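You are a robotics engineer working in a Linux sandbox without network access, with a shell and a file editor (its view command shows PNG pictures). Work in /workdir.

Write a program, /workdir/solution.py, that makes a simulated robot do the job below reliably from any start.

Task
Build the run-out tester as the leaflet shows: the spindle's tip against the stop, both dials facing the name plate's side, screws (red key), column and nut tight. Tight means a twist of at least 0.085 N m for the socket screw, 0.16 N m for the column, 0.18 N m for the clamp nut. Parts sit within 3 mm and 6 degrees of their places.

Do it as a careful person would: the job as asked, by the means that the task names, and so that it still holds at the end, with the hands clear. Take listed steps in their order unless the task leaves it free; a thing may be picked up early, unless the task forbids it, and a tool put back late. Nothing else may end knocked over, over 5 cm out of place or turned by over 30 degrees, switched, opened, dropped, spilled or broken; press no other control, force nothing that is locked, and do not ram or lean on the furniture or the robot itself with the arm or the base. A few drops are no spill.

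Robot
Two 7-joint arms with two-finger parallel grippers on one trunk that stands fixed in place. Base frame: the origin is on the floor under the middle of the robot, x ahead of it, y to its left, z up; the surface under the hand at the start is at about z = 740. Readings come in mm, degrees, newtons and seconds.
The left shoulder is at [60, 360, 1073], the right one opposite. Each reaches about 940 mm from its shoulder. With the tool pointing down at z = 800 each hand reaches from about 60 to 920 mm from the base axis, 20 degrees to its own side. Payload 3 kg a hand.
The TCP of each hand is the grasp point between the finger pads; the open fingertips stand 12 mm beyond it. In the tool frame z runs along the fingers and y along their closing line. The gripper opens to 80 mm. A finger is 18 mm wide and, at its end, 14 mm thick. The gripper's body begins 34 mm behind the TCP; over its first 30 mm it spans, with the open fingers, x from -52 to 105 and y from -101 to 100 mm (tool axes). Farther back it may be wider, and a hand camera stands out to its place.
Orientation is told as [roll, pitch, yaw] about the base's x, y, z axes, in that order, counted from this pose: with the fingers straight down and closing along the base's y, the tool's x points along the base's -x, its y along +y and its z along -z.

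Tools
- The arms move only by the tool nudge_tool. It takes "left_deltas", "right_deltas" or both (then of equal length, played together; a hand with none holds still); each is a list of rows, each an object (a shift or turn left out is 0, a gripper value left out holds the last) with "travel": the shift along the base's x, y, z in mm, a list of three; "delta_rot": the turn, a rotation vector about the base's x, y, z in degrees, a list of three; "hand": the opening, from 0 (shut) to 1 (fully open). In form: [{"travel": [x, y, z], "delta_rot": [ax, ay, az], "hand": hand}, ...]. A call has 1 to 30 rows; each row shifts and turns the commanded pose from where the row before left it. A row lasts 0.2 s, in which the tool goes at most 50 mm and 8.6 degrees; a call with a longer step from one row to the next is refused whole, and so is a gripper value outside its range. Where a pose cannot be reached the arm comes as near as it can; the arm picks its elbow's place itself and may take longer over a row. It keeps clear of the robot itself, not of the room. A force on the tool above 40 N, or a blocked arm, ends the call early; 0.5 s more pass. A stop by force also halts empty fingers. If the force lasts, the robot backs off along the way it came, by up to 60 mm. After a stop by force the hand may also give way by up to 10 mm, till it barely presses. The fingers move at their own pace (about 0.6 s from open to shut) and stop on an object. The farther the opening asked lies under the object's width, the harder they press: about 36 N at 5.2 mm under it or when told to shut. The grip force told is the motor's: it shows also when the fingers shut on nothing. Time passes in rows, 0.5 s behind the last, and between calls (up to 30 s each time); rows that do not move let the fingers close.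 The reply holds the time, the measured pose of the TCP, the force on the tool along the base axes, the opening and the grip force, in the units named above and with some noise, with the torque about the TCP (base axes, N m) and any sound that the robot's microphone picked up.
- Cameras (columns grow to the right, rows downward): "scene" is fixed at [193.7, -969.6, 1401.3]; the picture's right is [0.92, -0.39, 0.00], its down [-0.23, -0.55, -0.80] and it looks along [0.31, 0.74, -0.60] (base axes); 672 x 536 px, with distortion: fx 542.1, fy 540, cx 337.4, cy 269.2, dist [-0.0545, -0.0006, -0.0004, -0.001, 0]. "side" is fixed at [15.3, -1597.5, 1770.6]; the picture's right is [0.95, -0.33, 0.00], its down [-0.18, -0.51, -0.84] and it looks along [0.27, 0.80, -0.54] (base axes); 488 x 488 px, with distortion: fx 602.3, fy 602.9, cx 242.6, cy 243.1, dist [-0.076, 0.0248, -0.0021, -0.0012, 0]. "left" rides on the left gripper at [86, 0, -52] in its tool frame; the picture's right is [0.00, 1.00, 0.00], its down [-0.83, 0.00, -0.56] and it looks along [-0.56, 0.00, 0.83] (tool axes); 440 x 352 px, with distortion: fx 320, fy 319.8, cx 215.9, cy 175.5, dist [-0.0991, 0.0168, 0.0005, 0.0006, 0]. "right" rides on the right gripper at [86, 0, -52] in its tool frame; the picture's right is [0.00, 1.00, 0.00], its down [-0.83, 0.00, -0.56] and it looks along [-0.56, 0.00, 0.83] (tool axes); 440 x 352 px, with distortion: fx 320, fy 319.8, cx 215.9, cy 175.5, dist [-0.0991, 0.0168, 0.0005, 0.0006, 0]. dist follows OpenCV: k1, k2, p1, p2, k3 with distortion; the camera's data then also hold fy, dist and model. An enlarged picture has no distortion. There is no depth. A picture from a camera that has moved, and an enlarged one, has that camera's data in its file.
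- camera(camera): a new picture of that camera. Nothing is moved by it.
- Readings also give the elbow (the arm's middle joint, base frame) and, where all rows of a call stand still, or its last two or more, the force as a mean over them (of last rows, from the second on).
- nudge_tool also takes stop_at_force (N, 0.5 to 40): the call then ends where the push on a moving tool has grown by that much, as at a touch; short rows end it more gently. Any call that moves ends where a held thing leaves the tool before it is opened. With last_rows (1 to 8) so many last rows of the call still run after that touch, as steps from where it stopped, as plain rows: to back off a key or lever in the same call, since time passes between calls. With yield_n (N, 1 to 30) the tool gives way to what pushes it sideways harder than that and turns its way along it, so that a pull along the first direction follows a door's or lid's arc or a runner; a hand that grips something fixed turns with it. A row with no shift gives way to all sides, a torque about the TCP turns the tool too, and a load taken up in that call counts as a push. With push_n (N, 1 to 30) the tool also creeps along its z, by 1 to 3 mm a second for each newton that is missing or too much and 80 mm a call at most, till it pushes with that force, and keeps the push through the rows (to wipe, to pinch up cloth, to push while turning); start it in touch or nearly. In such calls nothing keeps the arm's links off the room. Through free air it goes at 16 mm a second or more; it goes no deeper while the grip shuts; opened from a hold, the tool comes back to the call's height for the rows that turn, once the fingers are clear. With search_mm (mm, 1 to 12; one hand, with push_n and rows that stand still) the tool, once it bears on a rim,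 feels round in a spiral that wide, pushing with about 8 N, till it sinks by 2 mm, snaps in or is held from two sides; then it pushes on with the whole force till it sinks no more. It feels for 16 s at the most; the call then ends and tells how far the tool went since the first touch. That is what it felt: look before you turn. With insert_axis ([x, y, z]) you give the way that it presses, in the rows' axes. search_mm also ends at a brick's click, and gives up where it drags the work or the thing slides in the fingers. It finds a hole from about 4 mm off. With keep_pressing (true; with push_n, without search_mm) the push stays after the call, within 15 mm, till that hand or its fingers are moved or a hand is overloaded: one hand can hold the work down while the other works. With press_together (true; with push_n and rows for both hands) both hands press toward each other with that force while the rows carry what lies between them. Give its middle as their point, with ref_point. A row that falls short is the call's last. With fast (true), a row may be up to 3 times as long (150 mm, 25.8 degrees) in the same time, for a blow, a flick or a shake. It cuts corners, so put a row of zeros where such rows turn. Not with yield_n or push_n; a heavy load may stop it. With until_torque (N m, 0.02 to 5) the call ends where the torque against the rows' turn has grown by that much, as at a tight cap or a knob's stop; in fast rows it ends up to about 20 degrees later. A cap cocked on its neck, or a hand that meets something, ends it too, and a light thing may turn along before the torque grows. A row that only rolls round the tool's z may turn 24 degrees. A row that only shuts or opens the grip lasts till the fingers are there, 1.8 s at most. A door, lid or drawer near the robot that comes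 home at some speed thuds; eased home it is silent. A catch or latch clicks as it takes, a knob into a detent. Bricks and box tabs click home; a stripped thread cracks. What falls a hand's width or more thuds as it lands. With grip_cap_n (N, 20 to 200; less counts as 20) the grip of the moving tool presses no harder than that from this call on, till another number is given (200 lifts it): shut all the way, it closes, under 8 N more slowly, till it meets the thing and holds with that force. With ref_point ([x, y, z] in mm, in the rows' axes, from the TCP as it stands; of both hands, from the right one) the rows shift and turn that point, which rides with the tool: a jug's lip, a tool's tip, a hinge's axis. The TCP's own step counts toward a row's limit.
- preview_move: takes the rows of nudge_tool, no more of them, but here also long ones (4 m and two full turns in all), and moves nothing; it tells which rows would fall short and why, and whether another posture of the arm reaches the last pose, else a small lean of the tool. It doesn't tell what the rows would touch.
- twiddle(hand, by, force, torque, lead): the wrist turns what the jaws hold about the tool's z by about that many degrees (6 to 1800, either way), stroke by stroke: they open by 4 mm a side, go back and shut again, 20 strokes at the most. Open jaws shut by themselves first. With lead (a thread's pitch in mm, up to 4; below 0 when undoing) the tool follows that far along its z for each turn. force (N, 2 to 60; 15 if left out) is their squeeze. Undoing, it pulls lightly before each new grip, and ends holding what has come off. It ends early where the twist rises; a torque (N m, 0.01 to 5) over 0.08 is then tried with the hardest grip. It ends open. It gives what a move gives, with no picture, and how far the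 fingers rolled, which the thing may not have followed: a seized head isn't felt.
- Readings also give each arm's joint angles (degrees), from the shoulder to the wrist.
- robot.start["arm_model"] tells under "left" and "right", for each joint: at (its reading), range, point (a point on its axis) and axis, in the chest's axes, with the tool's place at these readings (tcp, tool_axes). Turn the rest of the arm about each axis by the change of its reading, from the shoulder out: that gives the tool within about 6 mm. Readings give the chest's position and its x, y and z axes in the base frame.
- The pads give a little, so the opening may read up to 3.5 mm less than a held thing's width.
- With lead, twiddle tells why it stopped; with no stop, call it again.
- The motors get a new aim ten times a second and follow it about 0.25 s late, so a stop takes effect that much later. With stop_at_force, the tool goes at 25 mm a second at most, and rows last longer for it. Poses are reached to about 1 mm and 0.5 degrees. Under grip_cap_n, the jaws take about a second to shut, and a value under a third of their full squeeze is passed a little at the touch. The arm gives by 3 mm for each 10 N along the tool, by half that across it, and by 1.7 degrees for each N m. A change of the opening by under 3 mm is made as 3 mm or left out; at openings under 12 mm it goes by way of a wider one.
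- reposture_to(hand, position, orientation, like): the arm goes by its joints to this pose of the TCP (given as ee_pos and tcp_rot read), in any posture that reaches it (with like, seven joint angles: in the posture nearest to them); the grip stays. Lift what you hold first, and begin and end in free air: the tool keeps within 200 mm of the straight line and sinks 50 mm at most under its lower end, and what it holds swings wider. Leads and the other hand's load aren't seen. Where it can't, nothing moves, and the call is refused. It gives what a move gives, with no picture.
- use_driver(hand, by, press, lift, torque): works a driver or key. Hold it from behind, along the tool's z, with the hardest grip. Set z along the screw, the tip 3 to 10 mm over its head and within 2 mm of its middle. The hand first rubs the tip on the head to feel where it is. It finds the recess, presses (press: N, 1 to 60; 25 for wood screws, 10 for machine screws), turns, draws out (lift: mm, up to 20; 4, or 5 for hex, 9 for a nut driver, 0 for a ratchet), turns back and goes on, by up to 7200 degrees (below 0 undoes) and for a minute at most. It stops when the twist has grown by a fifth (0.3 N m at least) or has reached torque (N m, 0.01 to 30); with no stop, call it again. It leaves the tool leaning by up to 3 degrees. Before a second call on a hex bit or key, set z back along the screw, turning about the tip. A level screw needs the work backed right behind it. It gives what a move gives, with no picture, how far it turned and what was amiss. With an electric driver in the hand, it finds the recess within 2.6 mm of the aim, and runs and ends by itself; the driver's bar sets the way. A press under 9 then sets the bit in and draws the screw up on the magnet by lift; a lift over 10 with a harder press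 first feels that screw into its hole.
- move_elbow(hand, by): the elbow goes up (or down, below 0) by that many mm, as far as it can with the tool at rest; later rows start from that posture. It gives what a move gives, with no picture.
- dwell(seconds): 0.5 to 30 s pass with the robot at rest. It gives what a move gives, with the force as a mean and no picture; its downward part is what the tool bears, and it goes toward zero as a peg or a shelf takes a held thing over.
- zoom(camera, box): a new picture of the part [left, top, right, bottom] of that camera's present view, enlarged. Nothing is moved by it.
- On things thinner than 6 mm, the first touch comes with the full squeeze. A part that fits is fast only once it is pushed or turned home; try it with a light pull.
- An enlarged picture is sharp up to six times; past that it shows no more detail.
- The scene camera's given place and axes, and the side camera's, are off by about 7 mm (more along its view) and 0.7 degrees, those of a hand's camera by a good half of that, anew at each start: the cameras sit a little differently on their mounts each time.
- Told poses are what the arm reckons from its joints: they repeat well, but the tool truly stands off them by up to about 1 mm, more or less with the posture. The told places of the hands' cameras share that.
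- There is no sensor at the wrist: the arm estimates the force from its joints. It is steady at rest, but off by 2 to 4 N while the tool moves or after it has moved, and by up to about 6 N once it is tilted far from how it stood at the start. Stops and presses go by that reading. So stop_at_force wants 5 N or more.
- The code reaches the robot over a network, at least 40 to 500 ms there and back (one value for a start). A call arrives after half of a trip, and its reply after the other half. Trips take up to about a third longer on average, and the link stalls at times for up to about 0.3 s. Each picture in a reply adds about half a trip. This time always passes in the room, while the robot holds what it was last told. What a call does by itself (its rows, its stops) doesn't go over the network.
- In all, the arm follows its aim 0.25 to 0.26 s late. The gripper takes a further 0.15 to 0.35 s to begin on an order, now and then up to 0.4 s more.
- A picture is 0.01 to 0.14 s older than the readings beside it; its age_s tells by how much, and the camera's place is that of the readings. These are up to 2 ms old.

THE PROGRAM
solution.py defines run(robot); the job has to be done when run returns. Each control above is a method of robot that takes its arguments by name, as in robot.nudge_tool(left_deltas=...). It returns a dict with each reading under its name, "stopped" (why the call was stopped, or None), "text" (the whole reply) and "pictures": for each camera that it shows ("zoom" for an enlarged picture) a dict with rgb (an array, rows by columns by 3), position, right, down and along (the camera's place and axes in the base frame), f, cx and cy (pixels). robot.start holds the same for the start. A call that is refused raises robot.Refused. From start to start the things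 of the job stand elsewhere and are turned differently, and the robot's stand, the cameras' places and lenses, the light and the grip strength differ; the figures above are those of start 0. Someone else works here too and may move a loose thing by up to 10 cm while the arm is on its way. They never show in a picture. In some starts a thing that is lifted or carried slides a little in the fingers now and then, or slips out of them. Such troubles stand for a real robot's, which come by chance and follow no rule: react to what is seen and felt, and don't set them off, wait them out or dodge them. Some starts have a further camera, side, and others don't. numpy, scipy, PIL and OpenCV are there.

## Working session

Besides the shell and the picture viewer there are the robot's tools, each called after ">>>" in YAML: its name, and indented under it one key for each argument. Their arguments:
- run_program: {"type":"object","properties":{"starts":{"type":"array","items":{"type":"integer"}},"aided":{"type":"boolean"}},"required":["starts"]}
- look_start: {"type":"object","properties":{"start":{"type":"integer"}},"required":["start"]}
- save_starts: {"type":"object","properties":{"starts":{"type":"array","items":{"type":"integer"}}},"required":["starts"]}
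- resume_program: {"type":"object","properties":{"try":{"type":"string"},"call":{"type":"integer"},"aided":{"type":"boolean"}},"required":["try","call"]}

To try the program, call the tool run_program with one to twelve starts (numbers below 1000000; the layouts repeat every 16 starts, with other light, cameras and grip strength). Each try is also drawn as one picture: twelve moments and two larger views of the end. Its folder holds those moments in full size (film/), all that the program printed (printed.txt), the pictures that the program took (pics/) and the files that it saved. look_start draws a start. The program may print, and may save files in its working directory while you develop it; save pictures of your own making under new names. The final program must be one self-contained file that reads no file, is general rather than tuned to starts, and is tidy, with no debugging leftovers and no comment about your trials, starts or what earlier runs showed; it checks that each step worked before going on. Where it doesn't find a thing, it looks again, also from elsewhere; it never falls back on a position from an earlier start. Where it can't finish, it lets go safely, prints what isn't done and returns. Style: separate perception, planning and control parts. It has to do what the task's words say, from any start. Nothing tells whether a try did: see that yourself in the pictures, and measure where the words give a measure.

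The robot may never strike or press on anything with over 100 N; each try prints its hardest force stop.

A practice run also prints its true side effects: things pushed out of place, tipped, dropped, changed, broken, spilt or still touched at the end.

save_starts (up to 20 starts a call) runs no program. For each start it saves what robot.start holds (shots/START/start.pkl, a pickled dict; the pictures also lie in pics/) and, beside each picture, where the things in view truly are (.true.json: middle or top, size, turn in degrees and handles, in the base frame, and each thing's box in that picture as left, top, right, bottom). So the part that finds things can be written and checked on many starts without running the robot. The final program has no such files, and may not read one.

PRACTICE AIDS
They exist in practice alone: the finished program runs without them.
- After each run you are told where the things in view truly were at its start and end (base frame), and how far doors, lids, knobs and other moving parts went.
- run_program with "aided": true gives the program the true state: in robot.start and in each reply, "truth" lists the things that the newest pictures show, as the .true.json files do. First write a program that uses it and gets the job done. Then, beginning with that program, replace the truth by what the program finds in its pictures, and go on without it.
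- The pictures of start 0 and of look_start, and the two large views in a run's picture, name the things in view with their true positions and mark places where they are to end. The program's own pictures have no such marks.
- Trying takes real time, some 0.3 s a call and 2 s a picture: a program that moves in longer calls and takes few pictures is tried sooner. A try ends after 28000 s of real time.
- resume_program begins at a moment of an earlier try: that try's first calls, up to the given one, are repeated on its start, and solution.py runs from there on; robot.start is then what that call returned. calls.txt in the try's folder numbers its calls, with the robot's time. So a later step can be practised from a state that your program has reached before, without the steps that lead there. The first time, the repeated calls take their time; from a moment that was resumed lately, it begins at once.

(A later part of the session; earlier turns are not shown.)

```bash
cd /workdir && ls runs | tail -8 && cat src/90_task.py src/89_tightening.py
```

```text
037_start75
038_start83
038_start84
038_start85
038_start86
038_start90
038_start91
038_start93
# ======================================================================================
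# The job
# ======================================================================================

ATTEMPTS = 6        # at each step
SETBACKS = 30       # in all


class Job:
    """Works through the leaflet. What comes next follows from what is done, so a step that comes undone is repeated."""

    def __init__(self, robot):
        self.rig, self.world = Rig(robot), World()
        self.mover = Mover(self.rig, self.world)
        self.eyes = Eyes(self.rig, self.world, self.mover)
        self.handler = Handler(self.rig, self.world, self.mover, self.eyes)
        self.fitter = Fitter(self.rig, self.world, self.mover, self.eyes, self.handler)
        self.tightener = Tightener(self.rig, self.world, self.mover, self.eyes, self.fitter)
        self.steps = leaflet_steps()
        self.seats = [seat for seats in self.steps for seat in seats]
        self.surveyed = self.key_out = self.inspected = False
        self.tried = Counter()

    @property
    def key(self):
        return self.world.loose(KEY)[0]

    def seat_of(self, kind):
        return next(seat for seat in self.seats if seat.kind is kind)

    def open_steps(self):
        """What is still to do, in order: (words, action, the seat that it is about, if any)."""
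        if not self.surveyed:
            yield "find the base and the parts", self.survey, ()
        for seats in self.steps:
            for seat in seats:
                if seat.part is None:
                    yield f"put in the {seat.kind.name}", self.put, (seat,)
            for seat in seats:
                if not seat.finished and (seat.thread or seat.kind is SPINDLE):
                    words = f"tighten the {seat.kind.name}" if seat.thread else "push the spindle against the stop"
                    yield words, self.finish, (seat,)
            if seats[0].kind is SCREW and self.key_out:
                yield "put the key back", self.stow_key, ()
        if not self.inspected:
            yield "check the finished tester", self.inspect, ()

    def run(self):
        failures = Counter()
        for words, action, seats in iter(lambda: next(self.open_steps(), None), None):
            try:
                action(*seats)
            except Failure as failure:
                print(f"Could not {words}: {failure}.")
                failures[action, seats] += 1
                if failures[action, seats] >= ATTEMPTS or sum(failures.values()) >= SETBACKS:
                    break
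                self.recover(seats, thorough=failures[action, seats] % 2 == 0)
        self.withdraw()
        undone = [words for words, _, _ in self.open_steps()]
        print("Not done: " + "; ".join(undone) + "." if undone else "The run-out tester is built.")

    # ---- the steps

    def survey(self):
        self.eyes.survey()
        self.surveyed = True

    def put(self, seat):
        for arm in self.rig.arms:
            if arm.load is self.key:
                self.empty(arm)
        base, held = self.world.base, [arm.load for arm in self.rig.arms]

        def within(part, limits):
            return part.T is not None and part not in held and \
                any((np.array(unlike(part.kind, part.T, base.T @ T)) < limits).all() for T in seat.rests(seat.loose))

        part = min(self.world.loose(seat.kind),
                   key=lambda each: (not within(each, (20, 180)), each not in held, self.tried[each], each.T is None))
        self.tried[part] += 1
        if within(part, (20, 180)):
            self.eyes.locate(part)
        if not within(part, (2, 4)):
            contact = self.fitter.put_in(part, seat)
            if seat.by_hand:
                self.tightener.start_thread(contact)
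            self.fitter.release(contact, base, seat.rests)
        self.note(seat, part)

    def finish(self, seat):
        if seat.kind is SPINDLE:
            self.fitter.push_home(seat)
        elif seat.by_hand:
            self.tightener.tighten(seat, self.seat_of(ARM))
        else:
            self.key_out = True
            self.tightener.drive(seat, self.key)
        seat.finished = True
        for clamped in self.seats:
            if seat.kind is NUT and clamped.sag is not None:
                clamped.part.T = self.world.base.T @ clamped.T

    def stow_key(self):
        """The tester does not depend on this, so after a second try the key is left lying."""
        self.tried[KEY] += 1
        self.key_out = self.tried[KEY] < 2
        self.fitter.stow(self.key)
        self.key_out = False

    def inspect(self):
        self.audit(self.seats)
        spindle = self.seat_of(SPINDLE)
        if spindle.part and self.eyes.slid_by(spindle.part) > 1.5:
            spindle.finished = False
        self.inspected = len(list(self.open_steps())) == 1
        if not self.inspected:
            raise Failure("a part has left its place")

    def note(self, seat, part):
        """Notes which part, if any, is in a seat."""
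        seat.part, seat.finished = part, False
        self.world.built = [seat.part for seat in self.seats if seat.part]

    # ---- when something has gone wrong

    def audit(self, seats):
        """Looks whether those parts that are neither screwed tight nor shut in are still in their seats."""
        base = self.world.base
        for seat in seats:
            shut_in = any(other.kind is CAPTOR.get(seat.kind) for other in self.world.built)
            if seat.part and not shut_in and not (seat.thread and seat.finished) and \
                    not self.eyes.finds_at(seat.part, base, seat.rests(inverse(base.T) @ seat.part.T)):
                self.note(seat, None)

    def recover(self, seats, thorough):
        """Gets the hands clear and the picture of the bench right again, above all at some seats."""
        for arm in self.rig.arms:
            with contextlib.suppress(Failure):
                if arm.load:
                    self.handler.check_hold(arm)
            with contextlib.suppress(Failure):
                self.mover.get_clear(arm)
        self.eyes.find_strays()
        for arm in self.rig.arms:
            if arm.load and thorough:
                self.empty(arm)
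        with contextlib.suppress(Failure):
            self.audit(self.seats if thorough else seats)

    def empty(self, arm):
        """Frees a hand: the key goes back into its block if it can, all else is laid down."""
        with contextlib.suppress(Failure):
            if arm.load.kind is KEY:
                self.fitter.stow(arm.load)
        with contextlib.suppress(Failure):
            if arm.load:
                self.handler.put_down(arm)

    def withdraw(self):
        """Lays down what the hands still hold, and takes them up and away."""
        for arm in self.rig.arms:
            with contextlib.suppress(Failure):
                self.mover.get_clear(arm)
            if arm.load:
                self.empty(arm)
        for arm in self.rig.arms:
            with contextlib.suppress(Failure):
                self.mover.park(arm)


def run(robot):
    Job(robot).run()
# ======================================================================================
# Control: tightening
# ======================================================================================

SEATED = 2.2        # how far a threaded part may seem to stand above its seat and yet be down
LOOK_OVER = 18.0    # how high the key's tip is over a socket while that is looked at
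KEY_TWIST = 0.3     # N m; the wrist's own friction counts toward it
PECKS = ((0, 0), (0, 0), (0, 0), (0.8, 0), (-0.8, 0))       # where the key tries for a socket, in turn


class Tightener:
    def __init__(self, rig, world, mover, eyes, fitter):
        self.rig, self.world, self.mover, self.eyes, self.fitter = rig, world, mover, eyes, fitter
        self.handler, self.planner = fitter.handler, fitter.handler.planner

    def free_arc(self, arm, start, about, angle, step):
        """As much of a turn about the vertical through a point, from a pose on, as the room and the wrist allow."""
        room, hand = self.mover.room(arm), hand_shape(arm.width + 8)
        path = arc(start, about, np.clip(angle, *arm.chain.roll_left(arm.joints)), step)
        return list(itertools.takewhile(lambda T: room.around(hand, T, 3) > 2, path))

    # ---- with the key

    def drive(self, seat, key):
        """Runs a socket screw down with the key, stroke by stroke, and tightens it."""
        base, head = self.world.base, seat.T[:3, 3] + (SCREW_LENGTH + seat.thread.length) * Z
        if any(arm.load is key and not arm.grasp.coaxial for arm in self.rig.arms):
            self.fitter.stow(key)
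        arm = self.fitter.bring(key, base, [pose(head + 6 * Z, turn(Z, yaw)) for yaw in range(0, 360, 30)], 0, coaxial=True).arm
        try:
            socket = self.find_socket(arm, apply(seat.part.T, SCREW_LENGTH * Z))
            self.feel_tip(arm, socket)
            self.run_down(arm, socket, seat.thread)
        finally:
            self.draw_out(arm)
        if self.eyes.height_over(arm, seat) > SEATED:
            raise Failure("the socket screw is not down")

    def draw_out(self, arm):
        """Lifts the key out of a socket; where it binds, it is eased round."""
        for angle in (-4, -4, 12):
            if self.mover.slide(arm, shifted(arm.aim, LOOK_OVER * Z), 4.0, 12.0):
                return
            self.mover.slide(arm, arm.aim @ spin(Z, angle))

    def with_tip_at(self, arm, point, yaw=None):
        """The tool pose that has the key upright, its tip at a point and its handle along yaw."""
        return pose(point, turn(Z, heading(arm.load.T[:3, 0]) if yaw is None else yaw)) @ inverse(arm.hold)

    def swing_over(self, arm, socket, angle):
        """Lifts the key to where the camera sees the socket past it, and turns it by up to so much."""
        lift = glide(arm.aim, shifted(arm.aim, (socket[2] + LOOK_OVER - arm.load.T[2, 3]) * Z), 8.0)
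        self.rig.play(arm, lift + lift[-1:] + self.free_arc(arm, lift[-1], socket, angle, 25), fast=True)
        self.handler.check_hold(arm)

    def find_socket(self, arm, near):
        """The middle of a screw's socket, as seen from two sides."""
        lines = [self.eyes.socket(arm, near)[0]]
        self.swing_over(arm, near, 160 if arm.chain.roll_left(arm.joints)[1] > 120 else -160)
        lines.append(self.eyes.socket(arm, near)[0])
        if angle_between(lines[0][1], lines[1][1]) < 15 or np.linalg.norm(crossing(lines) - near) > 8:
            raise Failure("the screw's socket could not be placed")
        return crossing(lines)

    def feel_tip(self, arm, socket):
        """The camera tells on which sight line the key's tip is; a touch on the screw's rim tells how far along."""
        key = arm.load
        self.mover.slide(arm, self.with_tip_at(arm, socket + 6 * Z + 3.5 * key.T[:3, 1]), 6.0)
        if self.mover.slide(arm, shifted(arm.aim, -13 * Z), 1.2, 6.0):
            raise Failure("the key did not meet the screw")
        sight = key.T[:3, 3] - apply(arm.T, arm.camera.place)
        arm.holds(key, shifted(key.T, sight / sight[2] * (socket[2] + COUNTERSINK - key.T[2, 3])))

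    def run_down(self, arm, socket, thread):
        """Before each stroke the socket is looked at: for how its flats stand, and for how far down it has gone."""
        misses, spare = 0, thread.length + 4
        while misses < len(PECKS) and spare > 0:
            self.swing_over(arm, socket, 360)
            self.mover.straighten(arm)
            sight, flat = self.eyes.socket(arm, socket)
            off = crossing([sight, (socket, Z)]) - socket
            if np.linalg.norm(off[:2]) > 1.6 or abs(off[2]) > 4.5:
                raise Failure("the screw is not where it was")
            socket = socket + 0.5 * off[2] * Z
            if not self.enter(arm, socket + off * (1, 1, 0), flat, PECKS[misses]):
                misses += 1
                continue
            roll = arm.joints[6]
            if self.key_stroke(arm, socket, thread):
                return
            sunk = thread.pitch * abs(arm.joints[6] - roll) / 360
            misses, spare, socket = 0, spare - max(sunk, 0.3), socket - sunk * Z
        raise Failure("the key does not turn the screw")

    def enter(self, arm, socket, flat, offset):
        """Turns the key to suit the socket and lets it down; tells whether it has gone in."""
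        yaw = heading(arm.load.T[:3, 0])
        yaw -= (yaw - flat + 6) % 60 - 6
        over = self.with_tip_at(arm, socket + 4 * Z + turn(Z, yaw) @ (*offset, 0), yaw)
        self.mover.slide(arm, over, 5.0)
        self.mover.slide(arm, shifted(over, (over @ arm.hold - arm.load.T)[:3, 3] - 7 * Z), 2.5)
        return arm.load.T[2, 3] < socket[2] + 0.35

    def key_stroke(self, arm, socket, thread):
        """Turns the key clockwise as far as it goes; tells whether the screw is tight: it then stops the key again and again."""
        def stopped(angle, step, **options):
            start = shifted(arm.aim, (arm.load.T - arm.aim @ arm.hold)[:3, 3] * (1, 1, 0))
            path = self.free_arc(arm, start, socket, angle, step)
            path = [shifted(T, -thread.pitch * step * count / 360 * Z) for count, T in enumerate(path)]
            return bool(path) and bool(self.rig.play(arm, path, until_torque=KEY_TWIST, **options)["stopped"])

        tight = stopped(-360, 25, fast=True) and stopped(-20, 2) and stopped(-12, 2)
        self.mover.slide(arm, arc(arm.aim, socket, 4, 4)[0])
        return tight

    # ---- by hand

    def start_thread(self, contact):
        """Turns a part that has just been set on its thread for as far as there is room, so that the thread takes."""
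        arm = contact.arm
        path = self.free_arc(arm, arm.aim, arm.load.T[:3, 3], -90, 6)
        if path:
            self.rig.play(arm, path, until_torque=0.25)

    def tighten(self, seat, gauge_seat):
        """Tightens the column or the nut by hand. The nut would drag the gauge arm round, so the other hand bars that."""
        plan = seat.kind is NUT and self.planner.steadied_strokes(seat.part, seat.thread, gauge_seat)
        plan = plan or self.planner.strokes(seat.part, seat.thread)
        if plan is None:
            raise Failure(f"there is no room to turn the {seat.kind.name}")
        if plan.helper is None:
            self.mover.park(self.rig.other(plan.arm))
            return self.turn_down(seat, plan)
        with self.fitter.fingers_at(plan.helper) as push:
            self.mover.slide(push.arm, shifted(push.T, (push.arm.aim - push.arm.T)[:3, 3]), 1.0, 6.0)
            self.turn_down(seat, plan)

    def turn_down(self, seat, plan):
        """Screws a part down between the fingers, stroke by stroke, till it is tight."""
        part, thread, arm, start, span = seat.part, seat.thread, plan.arm, plan.start, plan.span
        self.rig.grip(arm, thread.opening)
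        self.mover.travel(arm, backed(start, STAND_OFF), plan.posture, start)
        left = self.eyes.height_over(arm, seat)
        start = pose(apply(part.T, thread.grip_height * Z), start[:3, :3])
        self.mover.slide(arm, backed(start, 8), 4.0, 10.0)
        self.mover.settle(arm, start)
        lowest = shifted(arm.aim, -left * Z)
        tight, spare = False, 900
        try:
            while not tight and spare > 0:
                turned, stopped = self.stroke(arm, shifted(lowest, left * Z), span, thread, 10, thread.twist)
                spare -= (span if stopped else turned) if left < SEATED or stopped else 0
                left = max(0.0, left - thread.pitch * turned / 360)
                if stopped:
                    for _ in range(2):
                        self.stroke(arm, shifted(lowest, left * Z), span, thread, thread.pace, 1.6 * thread.twist)
                    tight = self.stroke(arm, shifted(lowest, left * Z), 40, thread, 3, 1.1 * thread.twist)[1]
        finally:
            self.handler.let_go(arm, thread.opening)
        if self.eyes.height_over(arm, seat) > SEATED or not tight:
            raise Failure(f"the {part.kind.name} did not get tight")

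    def stroke(self, arm, start, span, thread, pace, twist):
        """Takes a new grip at a pose and turns clockwise, pace degrees a row, till the twist has grown by so much.

        The hand comes to the pose the same way round, so that the joints' friction does not count as twist.
        Returns how far it turned, and whether the twist stopped it."""
        before = arc(start, start[:3, 3], 4, 4)[-1]
        if self.rig.play(arm, glide(arm.aim, before, turn_step=20) + [start])["stopped"]:
            raise Failure("the hand met something while it took a new grip")
        self.rig.grip(arm, 0)
        if abs(arm.width - thread.width + 1) > 3:
            raise Failure("the fingers did not get their grip")
        reply = self.rig.play(arm, arc(arm.aim, arm.aim[:3, 3], -span, pace), until_torque=twist)
        turned = gap(start, arm.T)[1]
        self.rig.grip(arm, thread.opening)
        return turned, bool(reply["stopped"])
```

```bash
cd /workdir && cat src/85_handling.py src/88_fitting.py dev/debug.py dev/lg.py
```

```text
# ======================================================================================
# Control: taking parts, passing them from hand to hand, and laying them down
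# ======================================================================================

FROM_THE_OPEN = 9.0     # about what a plan costs at most for a part that lies in the open


class Handler:
    def __init__(self, rig, world, mover, eyes):
        self.rig, self.world, self.mover, self.eyes = rig, world, mover, eyes
        self.planner = Planner(world, rig.arms)

    def fetch(self, part, goals, entry, coaxial=False):
        """Gets a part into a hand that can put it at one of the goals, and returns that hand's arm."""
        for arm in self.rig.arms:
            if arm.load is part:
                if (arm.grasp.coaxial or not coaxial) and self.planner.put(arm, goals, entry):
                    return arm
                plan = self.planner.pass_on(arm, goals, entry, coaxial)
                if plan:
                    return self.hand_over(part, plan)
            if arm.load:
                self.put_down(arm)
        plan = self.uncover(part, goals, entry, coaxial)
        self.pick(part, plan.take)
        return self.hand_over(part, plan) if plan.give else plan.take.arm

    def uncover(self, part, goals, entry, coaxial):
        """Finds a part and moves what is in the way, or the part itself, till there is a good plan for it."""
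        moved = []
        while len(moved) < 5:
            self.eyes.locate(part)
            others = [other for other in self.world.loose() if other.T is not None and other not in moved + [part]
                      and other.kind is not KEY]
            on_top = lying_on(part, others)
            if on_top:
                moved.append(on_top[0])
                self.eyes.locate(on_top[0])
                self.lay_aside(on_top[0])
                continue
            plan = self.planner.plan(part, goals, entry, coaxial)
            if plan and (plan.cost < FROM_THE_OPEN + 2 or part in moved):
                return plan
            limit = plan.cost - FROM_THE_OPEN if plan else np.inf
            neighbours = [] if plan else [other for other in sorted(others, key=part.distance_to) if part.distance_to(other) < 40]
            nuisance = next((each for each in [part] + neighbours if moved.count(each) < 2 and self.lay_aside(each, limit)), None)
            if nuisance:
                moved.append(nuisance)
            elif plan:
                return plan
            else:
                break
        raise Failure(f"no grasp of the {part.kind.name} was found")

    def lay_aside(self, part, limit=np.inf):
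        """Moves a part into the open; tells whether there was a way to that costs less than limit."""
        plan = self.planner.aside(part)
        if plan is None or plan.cost > limit:
            return False
        self.pick(part, plan.take)
        self.lay_down(plan.put, LIFT)
        return True

    def approach(self, contact, T):
        """Travels to the pose T before a contact. One that cannot be got to is shunned from then on."""
        try:
            self.mover.travel(contact.arm, T, contact.posture, contact.T)
        except Failure:
            self.planner.shunned.append((contact.arm, contact.T))
            raise

    def pick(self, part, contact):
        arm = contact.arm
        self.mover.park(self.rig.other(arm))
        self.rig.grip(arm, contact.opening)
        self.approach(contact, backed(contact.T, STAND_OFF))
        before = part.T
        self.eyes.sight(arm, part)
        self.world.set_down(part)
        self.close_in(part, contact, shifted(contact.T, (part.T @ inverse(before) @ contact.T - contact.T)[:3, 3]))
        self.mover.rise(arm)
        self.check_hold(arm)
        if not contact.grasp.rough:
            self.eyes.in_hand(arm)

    def close_in(self, part, contact, T):
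        """Goes straight in to the tool pose T and shuts the jaws on the part."""
        arm, width = contact.arm, contact.grasp.width
        self.mover.slide(arm, backed(T, 22))
        self.mover.slide(arm, shifted(T, (arm.aim[:3, 3] - arm.T[:3, 3]) * (1, 1, 0)), 4.0, 10.0)
        if gap(arm.T, T)[0] < 3:
            self.rig.grip(arm, 0)
            if (2 if contact.grasp.rough else width - 3.8) < arm.width < width + 2.5:
                missed = apply(inverse(arm.T), T[:3, 3]) * (1, 0, 1)
                arm.pinch = arm.width if contact.grasp.rough else width
                return arm.holds(part, arm.T @ pose(missed) @ inverse(contact.grasp.T))
            self.rig.grip(arm, contact.opening)
        self.planner.shunned.append((arm, contact.T))
        self.mover.slide(arm, backed(arm.aim, STAND_OFF))
        raise Failure(f"the {part.kind.name} was missed")

    def check_hold(self, arm):
        """Raises Failure, and notes where to look for the part, if the hand has lost it."""
        part = arm.load
        if arm.width < max(min(arm.pinch - 4.5, 0.5 * arm.pinch), 1.5):
            arm.holds(None)
            part.T = shifted(part.T, (BOARD_Z + 8 - part.centre[2]) * Z)
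            raise Failure(f"the {part.kind.name} has slipped out")

    def hand_over(self, part, plan):
        giver, taker = plan.give.arm, plan.receive.arm
        self.mover.park(taker)
        self.rig.grip(taker, plan.receive.opening)
        self.mover.travel(giver, plan.give.T, plan.give.posture)
        self.check_hold(giver)
        self.eyes.in_hand(giver)
        target = lambda: part.T @ inverse(plan.give.part_pose) @ plan.receive.T
        if self.mover.room(taker, part).around(hand_shape(plan.receive.opening), target(), 2) < 0.5:
            raise Failure(f"the {part.kind.name} has slid in the fingers")
        self.mover.travel(taker, backed(target(), STAND_OFF), plan.receive.posture, target())
        self.check_hold(giver)
        self.eyes.sight(taker, part)
        giver.holds(part, part.T)
        self.close_in(part, plan.receive, target())
        self.let_go(giver, plan.give.opening)
        self.mover.park(giver)
        self.check_hold(taker)
        self.eyes.in_hand(taker)
        return taker

    def let_go(self, arm, opening):
        self.rig.grip(arm, opening)
        arm.holds(None)
        self.mover.slide(arm, backed(arm.aim, 15), 5.0)
        self.mover.slide(arm, backed(arm.aim, STAND_OFF - 15))

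    def lay_down(self, contact, lift):
        """Comes down to a contact that is lift over the floor, and on till the part or a finger touches; lets go there."""
        arm = contact.arm
        self.approach(contact, shifted(contact.T, 30 * Z))
        self.mover.slide(arm, shifted(contact.T, 12 * Z))
        self.mover.slide(arm, shifted(contact.T, -(lift + 0.5) * Z), 2.0, 6.0)
        self.let_go(arm, contact.opening)

    def put_down(self, arm):
        """Lays what a hand holds in the open: if need be with the fingers straight down, however the part then lies."""
        part, R = arm.load, arm.load.T[:3, :3]
        upright = aligning(arm.T[:3, 2], -Z) @ R
        self.mover.park(self.rig.other(arm))
        for level, lift in ((at_rest(part.kind, R), LIFT), (at_rest(part.kind, upright), LIFT), (upright, 13)):
            contact = self.planner.put(arm, resting_places(self.world, part, level, lift))
            if contact:
                return self.lay_down(contact, lift)
        raise Failure(f"no place was found for the {part.kind.name}")
# ======================================================================================
# Control: putting parts in
# ======================================================================================

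class Fitter:
    def __init__(self, rig, world, mover, eyes, handler):
        self.rig, self.world, self.mover, self.eyes, self.handler = rig, world, mover, eyes, handler

    def bring(self, part, fixture, goals, entry, mates=(), coaxial=False):
        """Brings a part over one of some poses in a fixture's frame; returns the contact that puts it there."""
        places = lambda: [fixture.T @ T for T in goals]
        for _ in range(4):
            arm = self.handler.fetch(part, places(), entry, coaxial)
            contact = self.handler.planner.put(arm, places(), entry)
            if contact is None:
                continue
            self.mover.park(self.rig.other(arm))
            self.handler.approach(contact, shifted(contact.T, (entry + HOVER) * Z))
            self.handler.check_hold(arm)
            goal = inverse(fixture.T) @ contact.part_pose
            G = self.eyes.line_up(arm, fixture, goal, mates)
            aimed = shifted(contact.T, (G - fixture.T @ goal)[:3, 3])
            if (np.array(gap(G @ inverse(arm.hold), aimed)) < (4, 3)).all():
                return replace(contact, grasp=arm.grasp, part_pose=G)
        raise Failure(f"the {part.kind.name} could not be brought to its place")

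    def put_in(self, part, seat):
        """Brings a part to its seat and lets it down; returns the contact by which it is still held."""
        mates = [other for other in self.world.built if other.kind in seat.mates]
        contact = self.bring(part, self.world.base, seat.poses(), seat.entry, mates, seat.by_hand)
        if part.kind is VEE:
            self.tip_in(contact)
        self.lower(contact, seat.entry)
        return contact

    def lower(self, contact, entry):
        """Lets a part down to its place, feeling for the way in where it bears on a rim."""
        arm, part = contact.arm, contact.arm.load
        left = lambda: arm.T[2, 3] - contact.T[2, 3]
        if left() > entry + 3:
            self.mover.settle(arm, shifted(contact.T, (entry + 3) * Z))
            self.mover.slide(arm, shifted(arm.aim, -(left() + 1) * Z), 2.0, 8.0)
        for _ in range(3):
            self.handler.check_hold(arm)
            before = left()
            if before < 1.2:
                break
            self.rig.play(arm, [arm.aim] * 3, push_n=12, search_mm=4, insert_axis=[0, 0, -1])
            if left() > before - 1:
                break
        if not -8 < left() < min(entry / 2, 3) or np.linalg.norm((part.T - contact.part_pose)[:2, 3]) > 6:
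            self.mover.slide(arm, shifted(arm.aim, (entry + HOVER - left()) * Z), 4.0)
            raise Failure(f"the {part.kind.name} did not go in")

    def tip_in(self, contact):
        """Sets a vee block into its pocket, which has no lead-in: one corner first, and that into the pocket's corner."""
        arm = contact.arm
        side = max((-1, 1), key=lambda sign: -(contact.part_pose[:3, 0] * sign) @ contact.T[:3, 2])
        corner = np.array([7.0 * side, 15, 0])

        def tool(tilt, inward):
            lean = turn(X, -tilt) @ turn(Y, side * tilt)
            lifted = pose(corner + (-side * inward, -inward, POCKET_DEPTH), lean) @ pose(-corner)
            return contact.part_pose @ lifted @ contact.grasp.T

        stages = [tool(5, 1.5), tool(5, -1.8), tool(4, -0.6), tool(0, 0), tool(0, 0)]
        self.mover.slide(arm, shifted(stages[0], 7 * Z))
        self.mover.settle(arm, shifted(stages[0], 2 * Z))
        self.mover.slide(arm, shifted(arm.aim, -7 * Z), 1.5, 6.0)
        path = [pose(arm.aim[:3, 3] + (T - stages[0])[:3, 3], T[:3, :3] @ stages[0][:3, :3].T @ arm.aim[:3, :3])
                for A, B in zip(stages, stages[1:]) for T in glide(A, B, 0.6, 1.0)]
        self.rig.play(arm, path, push_n=9, insert_axis=[0, 0, -1])

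    def release(self, contact, fixture, rests=lambda T: [T]):
        """Lets go of a part at its place on a fixture and makes sure that it stays there."""
        arm, part = contact.arm, contact.arm.load
        self.handler.let_go(arm, contact.opening)
        if not self.eyes.finds_at(part, fixture, rests(inverse(fixture.T) @ contact.part_pose), arm):
            raise Failure(f"the {part.kind.name} does not sit in its place")

    def stow(self, key):
        """Puts the key back into its block."""
        (kind, T), = HOLDERS[KEY]
        board = next(board for board in self.world.boards if board.kind is kind)
        contact = self.bring(key, board, [T], KEY_BLOCK_HEIGHT)
        self.lower(contact, KEY_BLOCK_HEIGHT)
        self.release(contact, board)

    @contextlib.contextmanager
    def fingers_at(self, push):
        """Brings the shut fingers to where a push on the tester begins, and takes them back afterwards.

        Gives the push as it is after a look at the base by that hand."""
        arm, base, before = push.arm, self.world.base, self.world.base.T
        self.handler.planner.shunned.append((arm, push.T))
        self.mover.park(self.rig.other(arm))
        self.rig.grip(arm, 0)
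        self.mover.travel(arm, backed(push.start, STAND_OFF), push.posture, push.start)
        self.eyes.refit(base, [self.eyes.view(arm)])
        push = replace(push, T=base.T @ inverse(before) @ push.T)
        try:
            self.mover.slide(arm, backed(push.start, 18))
            if not self.mover.slide(arm, push.start, 3.0, 8.0):
                raise Failure("the fingers met something on their way in")
            yield push
            self.mover.slide(arm, push.start, 2.0)
        finally:
            self.mover.slide(arm, shifted(arm.aim, -2 * unit(push.run_up)), 2.0)
            self.mover.slide(arm, backed(arm.aim, STAND_OFF))

    def push_home(self, seat):
        """Pushes the spindle along the vees with the shut fingers till its tip meets the stop."""
        planned = self.handler.planner.spindle_push(seat)
        if planned is None:
            raise Failure("the spindle's end is out of reach")
        with self.fingers_at(planned) as push:
            arm, way = push.arm, unit(push.run_up)
            short = lambda: (push.T - arm.T)[:3, 3] @ way
            for _ in range(3):
                if short() > 0.3:
                    self.mover.slide(arm, shifted(arm.aim, (short() + 1.5) * way), 0.5, 6.0)
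            arrived = short() < 0.8
        seat.part.T = self.world.base.T @ seat.T
        if not arrived:
            raise Failure("the spindle did not slide to the stop")
# ---- development only
import pickle, time, traceback, resource
_KINDS={k.name:k for k in PARTS+(BASE,VEE_BOARD,GAUGE_BOARD,LEAFLET)}
_LOG=open('log.txt','w'); _N=[0]; _T=[0.0]; _VIEWS=[]
_W0=time.time(); LIMIT=3000
class Abort(BaseException): pass
def log(*a):
    print(f'[{_N[0]} t{_T[0]:.0f} c{time.process_time():.0f}]',*a,file=_LOG,flush=True)
def _fmt(T): return f'{T[:3,3].round(1).tolist()} z{T[:3,2].round(2).tolist()} yaw{heading(T[:3,0]):.0f}'
_call=Rig.call
def _logged_call(self,tool,**k):
    try: r=_call(self,tool,**k)
    except Failure as f:
        _N[0]+=1; log('REFUSED',f,np.round(k.get('like',0)),[a.joints.round() for a in self.arms]); raise
    _N[0]+=1; _T[0]=r.get('t',_T[0])
    if _T[0]>LIMIT: raise Abort
    txt=' | '.join(l for l in r['text'].split('\n') if l and not l.startswith(('left_','right_','chest','t:')) and 'joints allow' not in l).replace('the commanded pose now lies on the row\'s line, as far along as the tool got','').replace('the force on the tool changed by as much as was asked','FORCE').replace('the commanded pose is now the measured one','')
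    opts={a:b for a,b in k.items() if not a.endswith('deltas')}
    if tool in('camera','zoom') or 'every row is in reach' in txt: return r
    side=k.get('hand') or ('left' if 'left_deltas' in k else 'right'); a=self.arms[side=='right']
    if tool=='reposture_to': opts={}
    opts.pop('fast',None)
    if 'until_torque' in k and 'crack' not in txt and 'sound' not in txt: return r
    if r.get('stopped') or set(opts)-{'stop_at_force'} or tool not in('nudge_tool','reposture_to') or txt or np.linalg.norm(a.force)>7:
        log('   ',tool,side[0],len(k.get(side+'_deltas',[])),opts,'F',a.force.round(1).tolist(),'Tz',a.torque[2],'w',a.width,'z',a.T[2,3].round(1),'yaw',round(heading(-a.T[:3,0])),'::',txt[:600])
    return r
Rig.call=_logged_call
def _things(w): return [(t.kind.name if t.kind.colour!=SOFT else t.shape.corners,t.T) for t in w.fixtures+w.parts]
_view=Eyes.view
def _logged_view(self,arm,points=None):
    v=_view(self,arm,points)
    pic=dict(rgb=cv2.imencode('.png',v.rgb)[1],position=v.told[:3,3],right=v.told[:3,0],down=v.told[:3,1],along=v.told[:3,2],f=v.f[0],fy=v.f[1],cx=v.c[0],cy=v.c[1],dist=v.dist)
    with open('views.pkl','ab') as f: pickle.dump(dict(n=_N[0],pic=pic,side=arm.side,place=arm.camera.place,mount=arm.camera.mount,bench=arm.camera.bench,hands=[(a.width,a.T) for a in self.rig.arms],things=_things(self.world),nb=len(self.world.boards)),f)
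    return v
Eyes.view=_logged_view
def _wrap(cls,name,after=None,before=None):
    f=getattr(cls,name)
    def g(self,*a,**k):
        if before: before(self,*a,**k)
        try: r=f(self,*a,**k)
        except Failure as e:
            log('  !',name,e); raise
        if after: after(self,r,*a,**k)
        return r
    setattr(cls,name,g)
_wrap(Eyes,'confirm',lambda s,r,part,point=None: log('confirm',part.kind.name,r,f'{part.score:.2f}',None if point is None else point.round(),part.T is not None and _fmt(pose(part.centre,part.T[:3,:3]))))
_wrap(Eyes,'find_base',lambda s,r,v: log('base',_fmt(s.world.base.T),[(t.kind.name,round(float(t.score),2),t.T[:2,3].round().tolist(),round(heading(t.T[:3,0]))) for t in s.world.boards+s.world.scenery]))
_wrap(Eyes,'survey',lambda s,r: log('survey',_fmt(s.world.base.T),[(p.kind.name[:6],round(float(p.score),2)) for p in s.world.parts],'MB',resource.getrusage(0).ru_maxrss//1000))
_wrap(Mover,'travel')
def save_state(job,tag):
    rig,world=job.rig,job.world
    log('=====',tag,f'{(time.time()-_W0)/60:.0f}min')
    idx=lambda p: None if p is None else world.parts.index(p)
    if not _B.get('saved'): pickle.dump({k:v for k,v in rig.robot.start.items()},open('start.pkl','wb')); _B['saved']=1
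    pickle.dump(dict(n=_N[0],things=_things(world),built=[idx(p) for p in world.built],scores=[t.score for t in world.fixtures],
        places=[a.camera.place for a in rig.arms],arms=[(a.camera.mount,a.camera.bench,idx(a.load),a.hold,a.aim,a.pinch) for a in rig.arms],
        seats=[(idx(s.part),s.finished) for ss in job.steps for s in ss],flags=(job.surveyed,job.key_out,job.inspected)),open(f'state_{_N[0]}.pkl','wb'))
def _thing(k,T): return Thing(_KINDS[k] if isinstance(k,str) else Kind('rag',Shape(8,SOFT).solid(k),SOFT),T)
def load_world(d):
    th=[_thing(*t) for t in d['things']]; w=World(); n=len(w.parts); nb=d.get('nb',2)
    w.base,w.boards,w.scenery,w.parts=th[0],th[1:1+nb],th[1+nb:-n],th[-n:]; w.built=[w.parts[i] for i in d.get('built',[])]
    return w
def load_job(robot,path):
    import os
    d=pickle.load(open(path,'rb')); now=robot.start; _N[0]=d['n']
    class Proxy:
        start={**pickle.load(open(os.path.dirname(path)+'/start.pkl','rb')),**{k:v for k,v in now.items() if k not in('pictures','arm_model')}}
        def __getattr__(s,n): return getattr(robot,n)
    job=Job(Proxy()); rig=job.rig; w=job.world; vars(w).update(vars(load_world(d)))
    for t,sc in zip(w.fixtures,d['scores']): t.score=sc
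    for a,(m,b,l,h,aim,a.pinch),a.camera.place in zip(rig.arms,d['arms'],d['places']):
        a.camera.mount,a.camera.bench,a.load,a.hold,a.aim=m,b,None if l is None else w.parts[l],h,aim
    for s,(i,s.finished) in zip([s for ss in job.steps for s in ss],d['seats']): s.part=None if i is None else w.parts[i]
    job.surveyed,job.key_out,job.inspected=d['flags']
    return job
def _c(c): return f"{c.arm.side[0]} w{c.grasp.width:.0f} o{c.opening:.0f} lean{angle_between(c.T[:3,2],-Z):.0f} c{c.cost:.1f} G{c.grasp.T[:3,3].round().tolist()}"
def _pl(pl): return 'None' if pl is None else f'{pl.cost:.1f} {_c(pl.take)} | {_c(pl.put)}'+(f' | HO lean{angle_between(pl.give.T[:3,2],-Z):.0f} {pl.give.T[:3,3].round()}' if pl.give else '')
_wrap(Planner,'plan',lambda s,r,part,*a,**k: log('plan',part.kind.name,_pl(r)))
_wrap(Planner,'aside',lambda s,r,part,*a,**k: log('aside',part.kind.name,_pl(r)))
_B={}
_wrap(Eyes,'sight',lambda s,r,arm,part: log('sight',f'{part.score:.2f}',arm.T[:3,:3].T.dot(part.centre-apply(_B['T'],part.shape.centre)).round(1),np.round(unlike(part.kind,part.T,_B['T'])[1],1)),lambda s,arm,part:_B.update(T=part.T))
_wrap(Eyes,'in_hand',lambda s,r,arm,v=None: log('in_hand',f'{arm.load.score:.2f}',apply(arm.hold@inverse(_B['h']),0*Z).round(1).tolist(),rotvec(arm.hold[:3,:3]@_B['h'][:3,:3].T).round(1)),lambda s,arm,v=None:_B.update(h=arm.hold))
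_wrap(Eyes,'refit',lambda s,r,f,v,**k: log('refit',f.kind.name[:5],f'{f.score:.2f}',(f.T-_B['b'])[:3,3].round(1),rotvec(f.T[:3,:3]@_B['b'][:3,:3].T).round(2)),lambda s,f,v,**k:_B.update(b=f.T))
_wrap(Fitter,'lower',lambda s,r,c,*a,**k: log('lowered',(c.arm.T-c.T)[:3,3].round(1),rotvec(c.arm.T[:3,:3]@c.T[:3,:3].T).round(1),'F',c.arm.force.round(1)))
_wrap(Planner,'pass_on',lambda s,r,arm,*a,**k: log('pass_on',_pl(r)))
np.set_printoptions(suppress=True)
_wrap(Eyes,'offset',lambda s,r,th,v,p: th and log('offset',r.round(2)))
_wrap(Handler,'close_in',lambda s,r,part,c,T: log('gripped w',c.arm.width,'missed',apply(inverse(c.arm.T),T[:3,3]).round(1),'F',c.arm.force.round(1)))

_wrap(Eyes,'shows',lambda s,r,part,v,l: log('shows',part.kind.name,r,f'{part.score:.2f}'))
_wrap(Eyes,'height_over',lambda s,r,arm,seat: log('height',round(r,2),f'{seat.part.score:.2f}'))
_wrap(Eyes,'find_again',lambda s,r,f: log('find_again',f.kind.name,_fmt(f.T)))
_wrap(Tightener,'turn_down',None,lambda s,seat,r: log('strokes',r.arm.side,r.span,r.helper and _fmt(r.helper.T)))
_wrap(Eyes,'slid_by',lambda s,r,p: log('slid_by',round(r,2)))
_wrap(Planner,'spindle_push',lambda s,r,seat: log('pusher',r and (r.arm.side,_fmt(r.T))))
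_wrap(Tightener,'stroke',lambda s,r,arm,st,span,th,pace,tw: log('stroke',pace,round(tw,2),round(r[0]),r[1],'Tz',*_B['tz'][-2:],'F',_B['F'],'w',_B['w']))
_play=Rig.play
def _p(s,arm,path,opening=None,**o):
    r=_play(s,arm,path,opening,**o); _B['tz']=_B.get('tz',[])[-3:]+[arm.torque[2]]
    if 'until_torque' in o: _B.update(F=arm.force.round().tolist(),w=arm.width)
    if opening==0: _B['ff']=r.get(arm.side+'_finger_force')
    return r
Rig.play=_p
_wrap(Eyes,'socket',lambda s,r,arm,near: log('socket',f'{arm.load.score:.3f}',(crossing([r[0],(near,Z)])-near).round(2),r[1],'tip',arm.hold[:3,3].round(1)))
_wrap(Tightener,'enter',lambda s,r,arm,top,flat,off: log('enter',r,off,f'z{top[2]:.1f} q7',arm.joints[6],(arm.load.T[:3,3]-top).round(1),'F',arm.force.round(1)))
_wrap(Tightener,'find_socket',lambda s,r,arm,near: log('found',r.round(1),(r-near).round(1)))
_wrap(Tightener,'feel_tip',lambda s,r,arm,near: log('felt',arm.hold[:3,3].round(1),arm.force.round(1)))
_wrap(Tightener,'key_stroke',lambda s,r,arm,top,th: log('key_stroke',r,arm.joints.round(),'Tz',_B['tz'],'w',arm.width,'z',arm.load.T[2,3].round(1)))
_wrap(Eyes,'alarm',lambda s,r,th,v: log('alarm waived',th.kind.name))
_wrap(Mover,'follow',lambda s,r,arm,poses: len(poses)>1 and log('followed',len(poses)))
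for _n in ('survey','put','finish','stow_key','inspect'):
    _wrap(Job,_n,None,lambda s,*a,_n=_n: save_state(s,_n+' '+(a[0].kind.name if a else '')))
RESUME=None
def main(job): job.run()
def run(robot):
    job=load_job(robot,'/workdir/runs/'+RESUME) if RESUME else Job(robot)
    try: main(job)
    except Abort: print('ABORTED')
    except Exception: log(traceback.format_exc()); print('CRASH')
    log('end MB',resource.getrusage(0).ru_maxrss//1000,'grip',_B.get('ff'),'base',job.world.base.T is not None and _fmt(job.world.base.T))
"""lg.py run [from [to]] [pattern]: a compact log"""
import sys,re,glob
run=sys.argv[1]; nums=[int(a) for a in sys.argv[2:] if a.isdigit()]; pat=[a for a in sys.argv[2:] if not a.isdigit()]
a,b=(nums+[0,10**6][len(nums):])
for l in open(glob.glob(f'/workdir/runs/{run}/log.txt')[0]):
    l=re.sub(r'stops so far: \d+, the hardest at \d+ N( \| )?','',l.rstrip()); m=re.match(r'\[(\d+) t(\d+) c\d+\] *',l)
    if m:
        if not a<=int(m[1])<=b: continue
        l=f'{m[1]} '+l[m.end():]
    if re.search(r"(\{\}|\{'stop_at_force': [\d.]+\}) F .*:: $",l) and max(abs(float(x)) for x in re.search(r'F \[(.*?)\]',l)[1].split(','))<7: continue
    l=re.sub(r"'hand'.*'torque': [\d.]+|, 'insert_axis': \[0, 0, -1\]|nudge_tool |\(left hand\)|\(right hand\)|stop_at_|socket ",'',l); l=re.sub(r' +',' ',l)
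    if not pat or re.search(pat[0],l): print(l[:int(pat[1][1:]) if pat[1:] else 170])
```

```bash
cd /workdir && for s in 83 84 85 86 90 91 93; do echo "## $s"; python dev/lg.py 038_start$s '=====|end MB' x90 | tr '\n' ';' | sed 's/===== //g'; echo; done
```

```text
## 83
0 survey 0min;38 put vee block 3min;67 put vee block 6min;100 put screw 7min;145 put screw 16min;213 finish screw 27min;288 finish screw 33min;351 stow_key 38min;364 put guide rod 39min;394 put end stop 41min;422 put spindle 42min;449 finish spindle 43min;460 put column 44min;506 finish column 47min;543 finish column 49min;576 put sleeve 51min;619 put sleeve 55min;652 put sleeve 58min;697 put gauge arm 63min;724 put gauge arm 66min;739 put washer 69min;766 put washer 71min;794 put washer 73min;819 put washer 75min;853 put gauge arm 78min;887 put washer 80min;912 put washer 82min;932 end MB 539 grip 43.6 base [383.0, -38.0, 761.6] z[-0.0, -0.0, 1.0] yaw88;
## 84
0 survey 0min;37 put vee block 3min;67 put vee block 4min;100 put screw 6min;110 put screw 6min;178 put screw 16min;232 finish screw 19min;315 finish screw 24min;374 finish screw 27min;422 finish screw 29min;508 stow_key 35min;521 put guide rod 35min;549 put end stop 37min;577 put spindle 38min;605 finish spindle 39min;615 put column 39min;660 finish column 42min;694 finish column 43min;775 put sleeve 47min;803 put gauge arm 49min;831 put washer 50min;857 put clamp nut 51min;915 finish clamp nut 54min;980 finish clamp nut 60min;1048 put dial 67min;1094 put dial 71min;1106 put dial 72min;1128 put dial 73min;1162 put dial 74min;1253 put dial 79min;1310 put dial 83min;1357 put dial 86min;1401 inspect 88min;1416 end MB 465 grip 36.0 base [449.8, 71.2, 762.1] z[0.0, 0.0, 1.0] yaw9;
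## 85
0 survey 0min;37 put vee block 3min;67 put vee block 5min;87 put vee block 6min;133 put screw 8min;147 put screw 9min;163 put screw 10min;230 put screw 13min;285 finish screw 17min;367 finish screw 23min;434 stow_key 28min;447 stow_key 31min;462 put guide rod 32min;492 put end stop 33min;520 put spindle 35min;547 finish spindle 36min;557 put column 36min;588 finish column 39min;670 put sleeve 44min;690 put sleeve 46min;768 put gauge arm 50min;796 put washer 52min;823 put clamp nut 53min;926 put clamp nut 59min;984 finish clamp nut 64min;1147 put dial 81min;1192 put dial 83min;1210 put dial 84min;1557 put dial 105min;1669 end MB 513 grip 27.9 base [425.6, 64.8, 760.8] z[0.0, -0.0, 1.0] yaw-59;
## 86
0 survey 0min;37 put vee block 3min;53 put vee block 5min;68 put vee block 5min;100 put vee block 8min;131 put screw 10min;201 put screw 13min;245 finish screw 15min;331 finish screw 21min;374 finish screw 23min;454 stow_key 28min;467 put guide rod 29min;495 put end stop 30min;522 put spindle 31min;549 finish spindle 32min;559 put column 32min;576 put column 33min;900 put column 48min;1193 put column 62min;1510 put spindle 76min;1833 end MB 570 grip 35.0 base [560.7, -4.7, 762.0] z[0.0, -0.0, 1.0] yaw-175;
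## 90
0 survey 0min;38 put vee block 3min;68 put vee block 5min;97 put screw 7min;141 put screw 12min;188 finish screw 20min;277 finish screw 27min;366 stow_key 32min;379 put guide rod 33min;408 put end stop 34min;435 put spindle 35min;462 finish spindle 36min;472 put column 36min;572 finish column 43min;662 put sleeve 49min;691 put gauge arm 52min;721 put washer 53min;749 put clamp nut 55min;803 finish clamp nut 63min;920 put dial 76min;965 put dial 78min;1013 inspect 81min;1028 end MB 500 grip 34.8 base [437.2, -46.8, 761.8] z[0.0, 0.0, 1.0] yaw-146;
## 91
0 survey 0min;37 put vee block 3min;85 put vee block 6min;118 put screw 9min;163 put screw 11min;230 finish screw 14min;337 finish screw 22min;426 finish screw 28min;494 stow_key 33min;591 put guide rod 49min;620 put end stop 50min;647 put spindle 51min;674 finish spindle 52min;685 put column 53min;730 finish column 55min;767 finish column 57min;813 finish column 59min;863 put sleeve 62min;908 put gauge arm 65min;936 put washer 67min;966 put clamp nut 69min;994 finish clamp nut 70min;1118 put dial 86min;1158 put dial 96min;1204 put dial 99min;1217 put dial 103min;1237 put dial 106min;1251 put dial 109min;1270 put dial 113min;1320 inspect 119min;1335 end MB 582 grip 27.6 base [443.8, 44.9, 761.5] z[-0.01, 0.0, 1.0] yaw-163;
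## 93
0 survey 0min;37 put vee block 4min;70 put vee block 6min;79 put vee block 6min;113 put screw 8min;183 put screw 12min;221 put screw 14min;384 put screw 25min;421 put screw 27min;810 put screw 46min;857 end MB 554 grip 41.7 base [456.7, 19.6, 761.1] z[-0.0, -0.0, 1.0] yaw-14;
```

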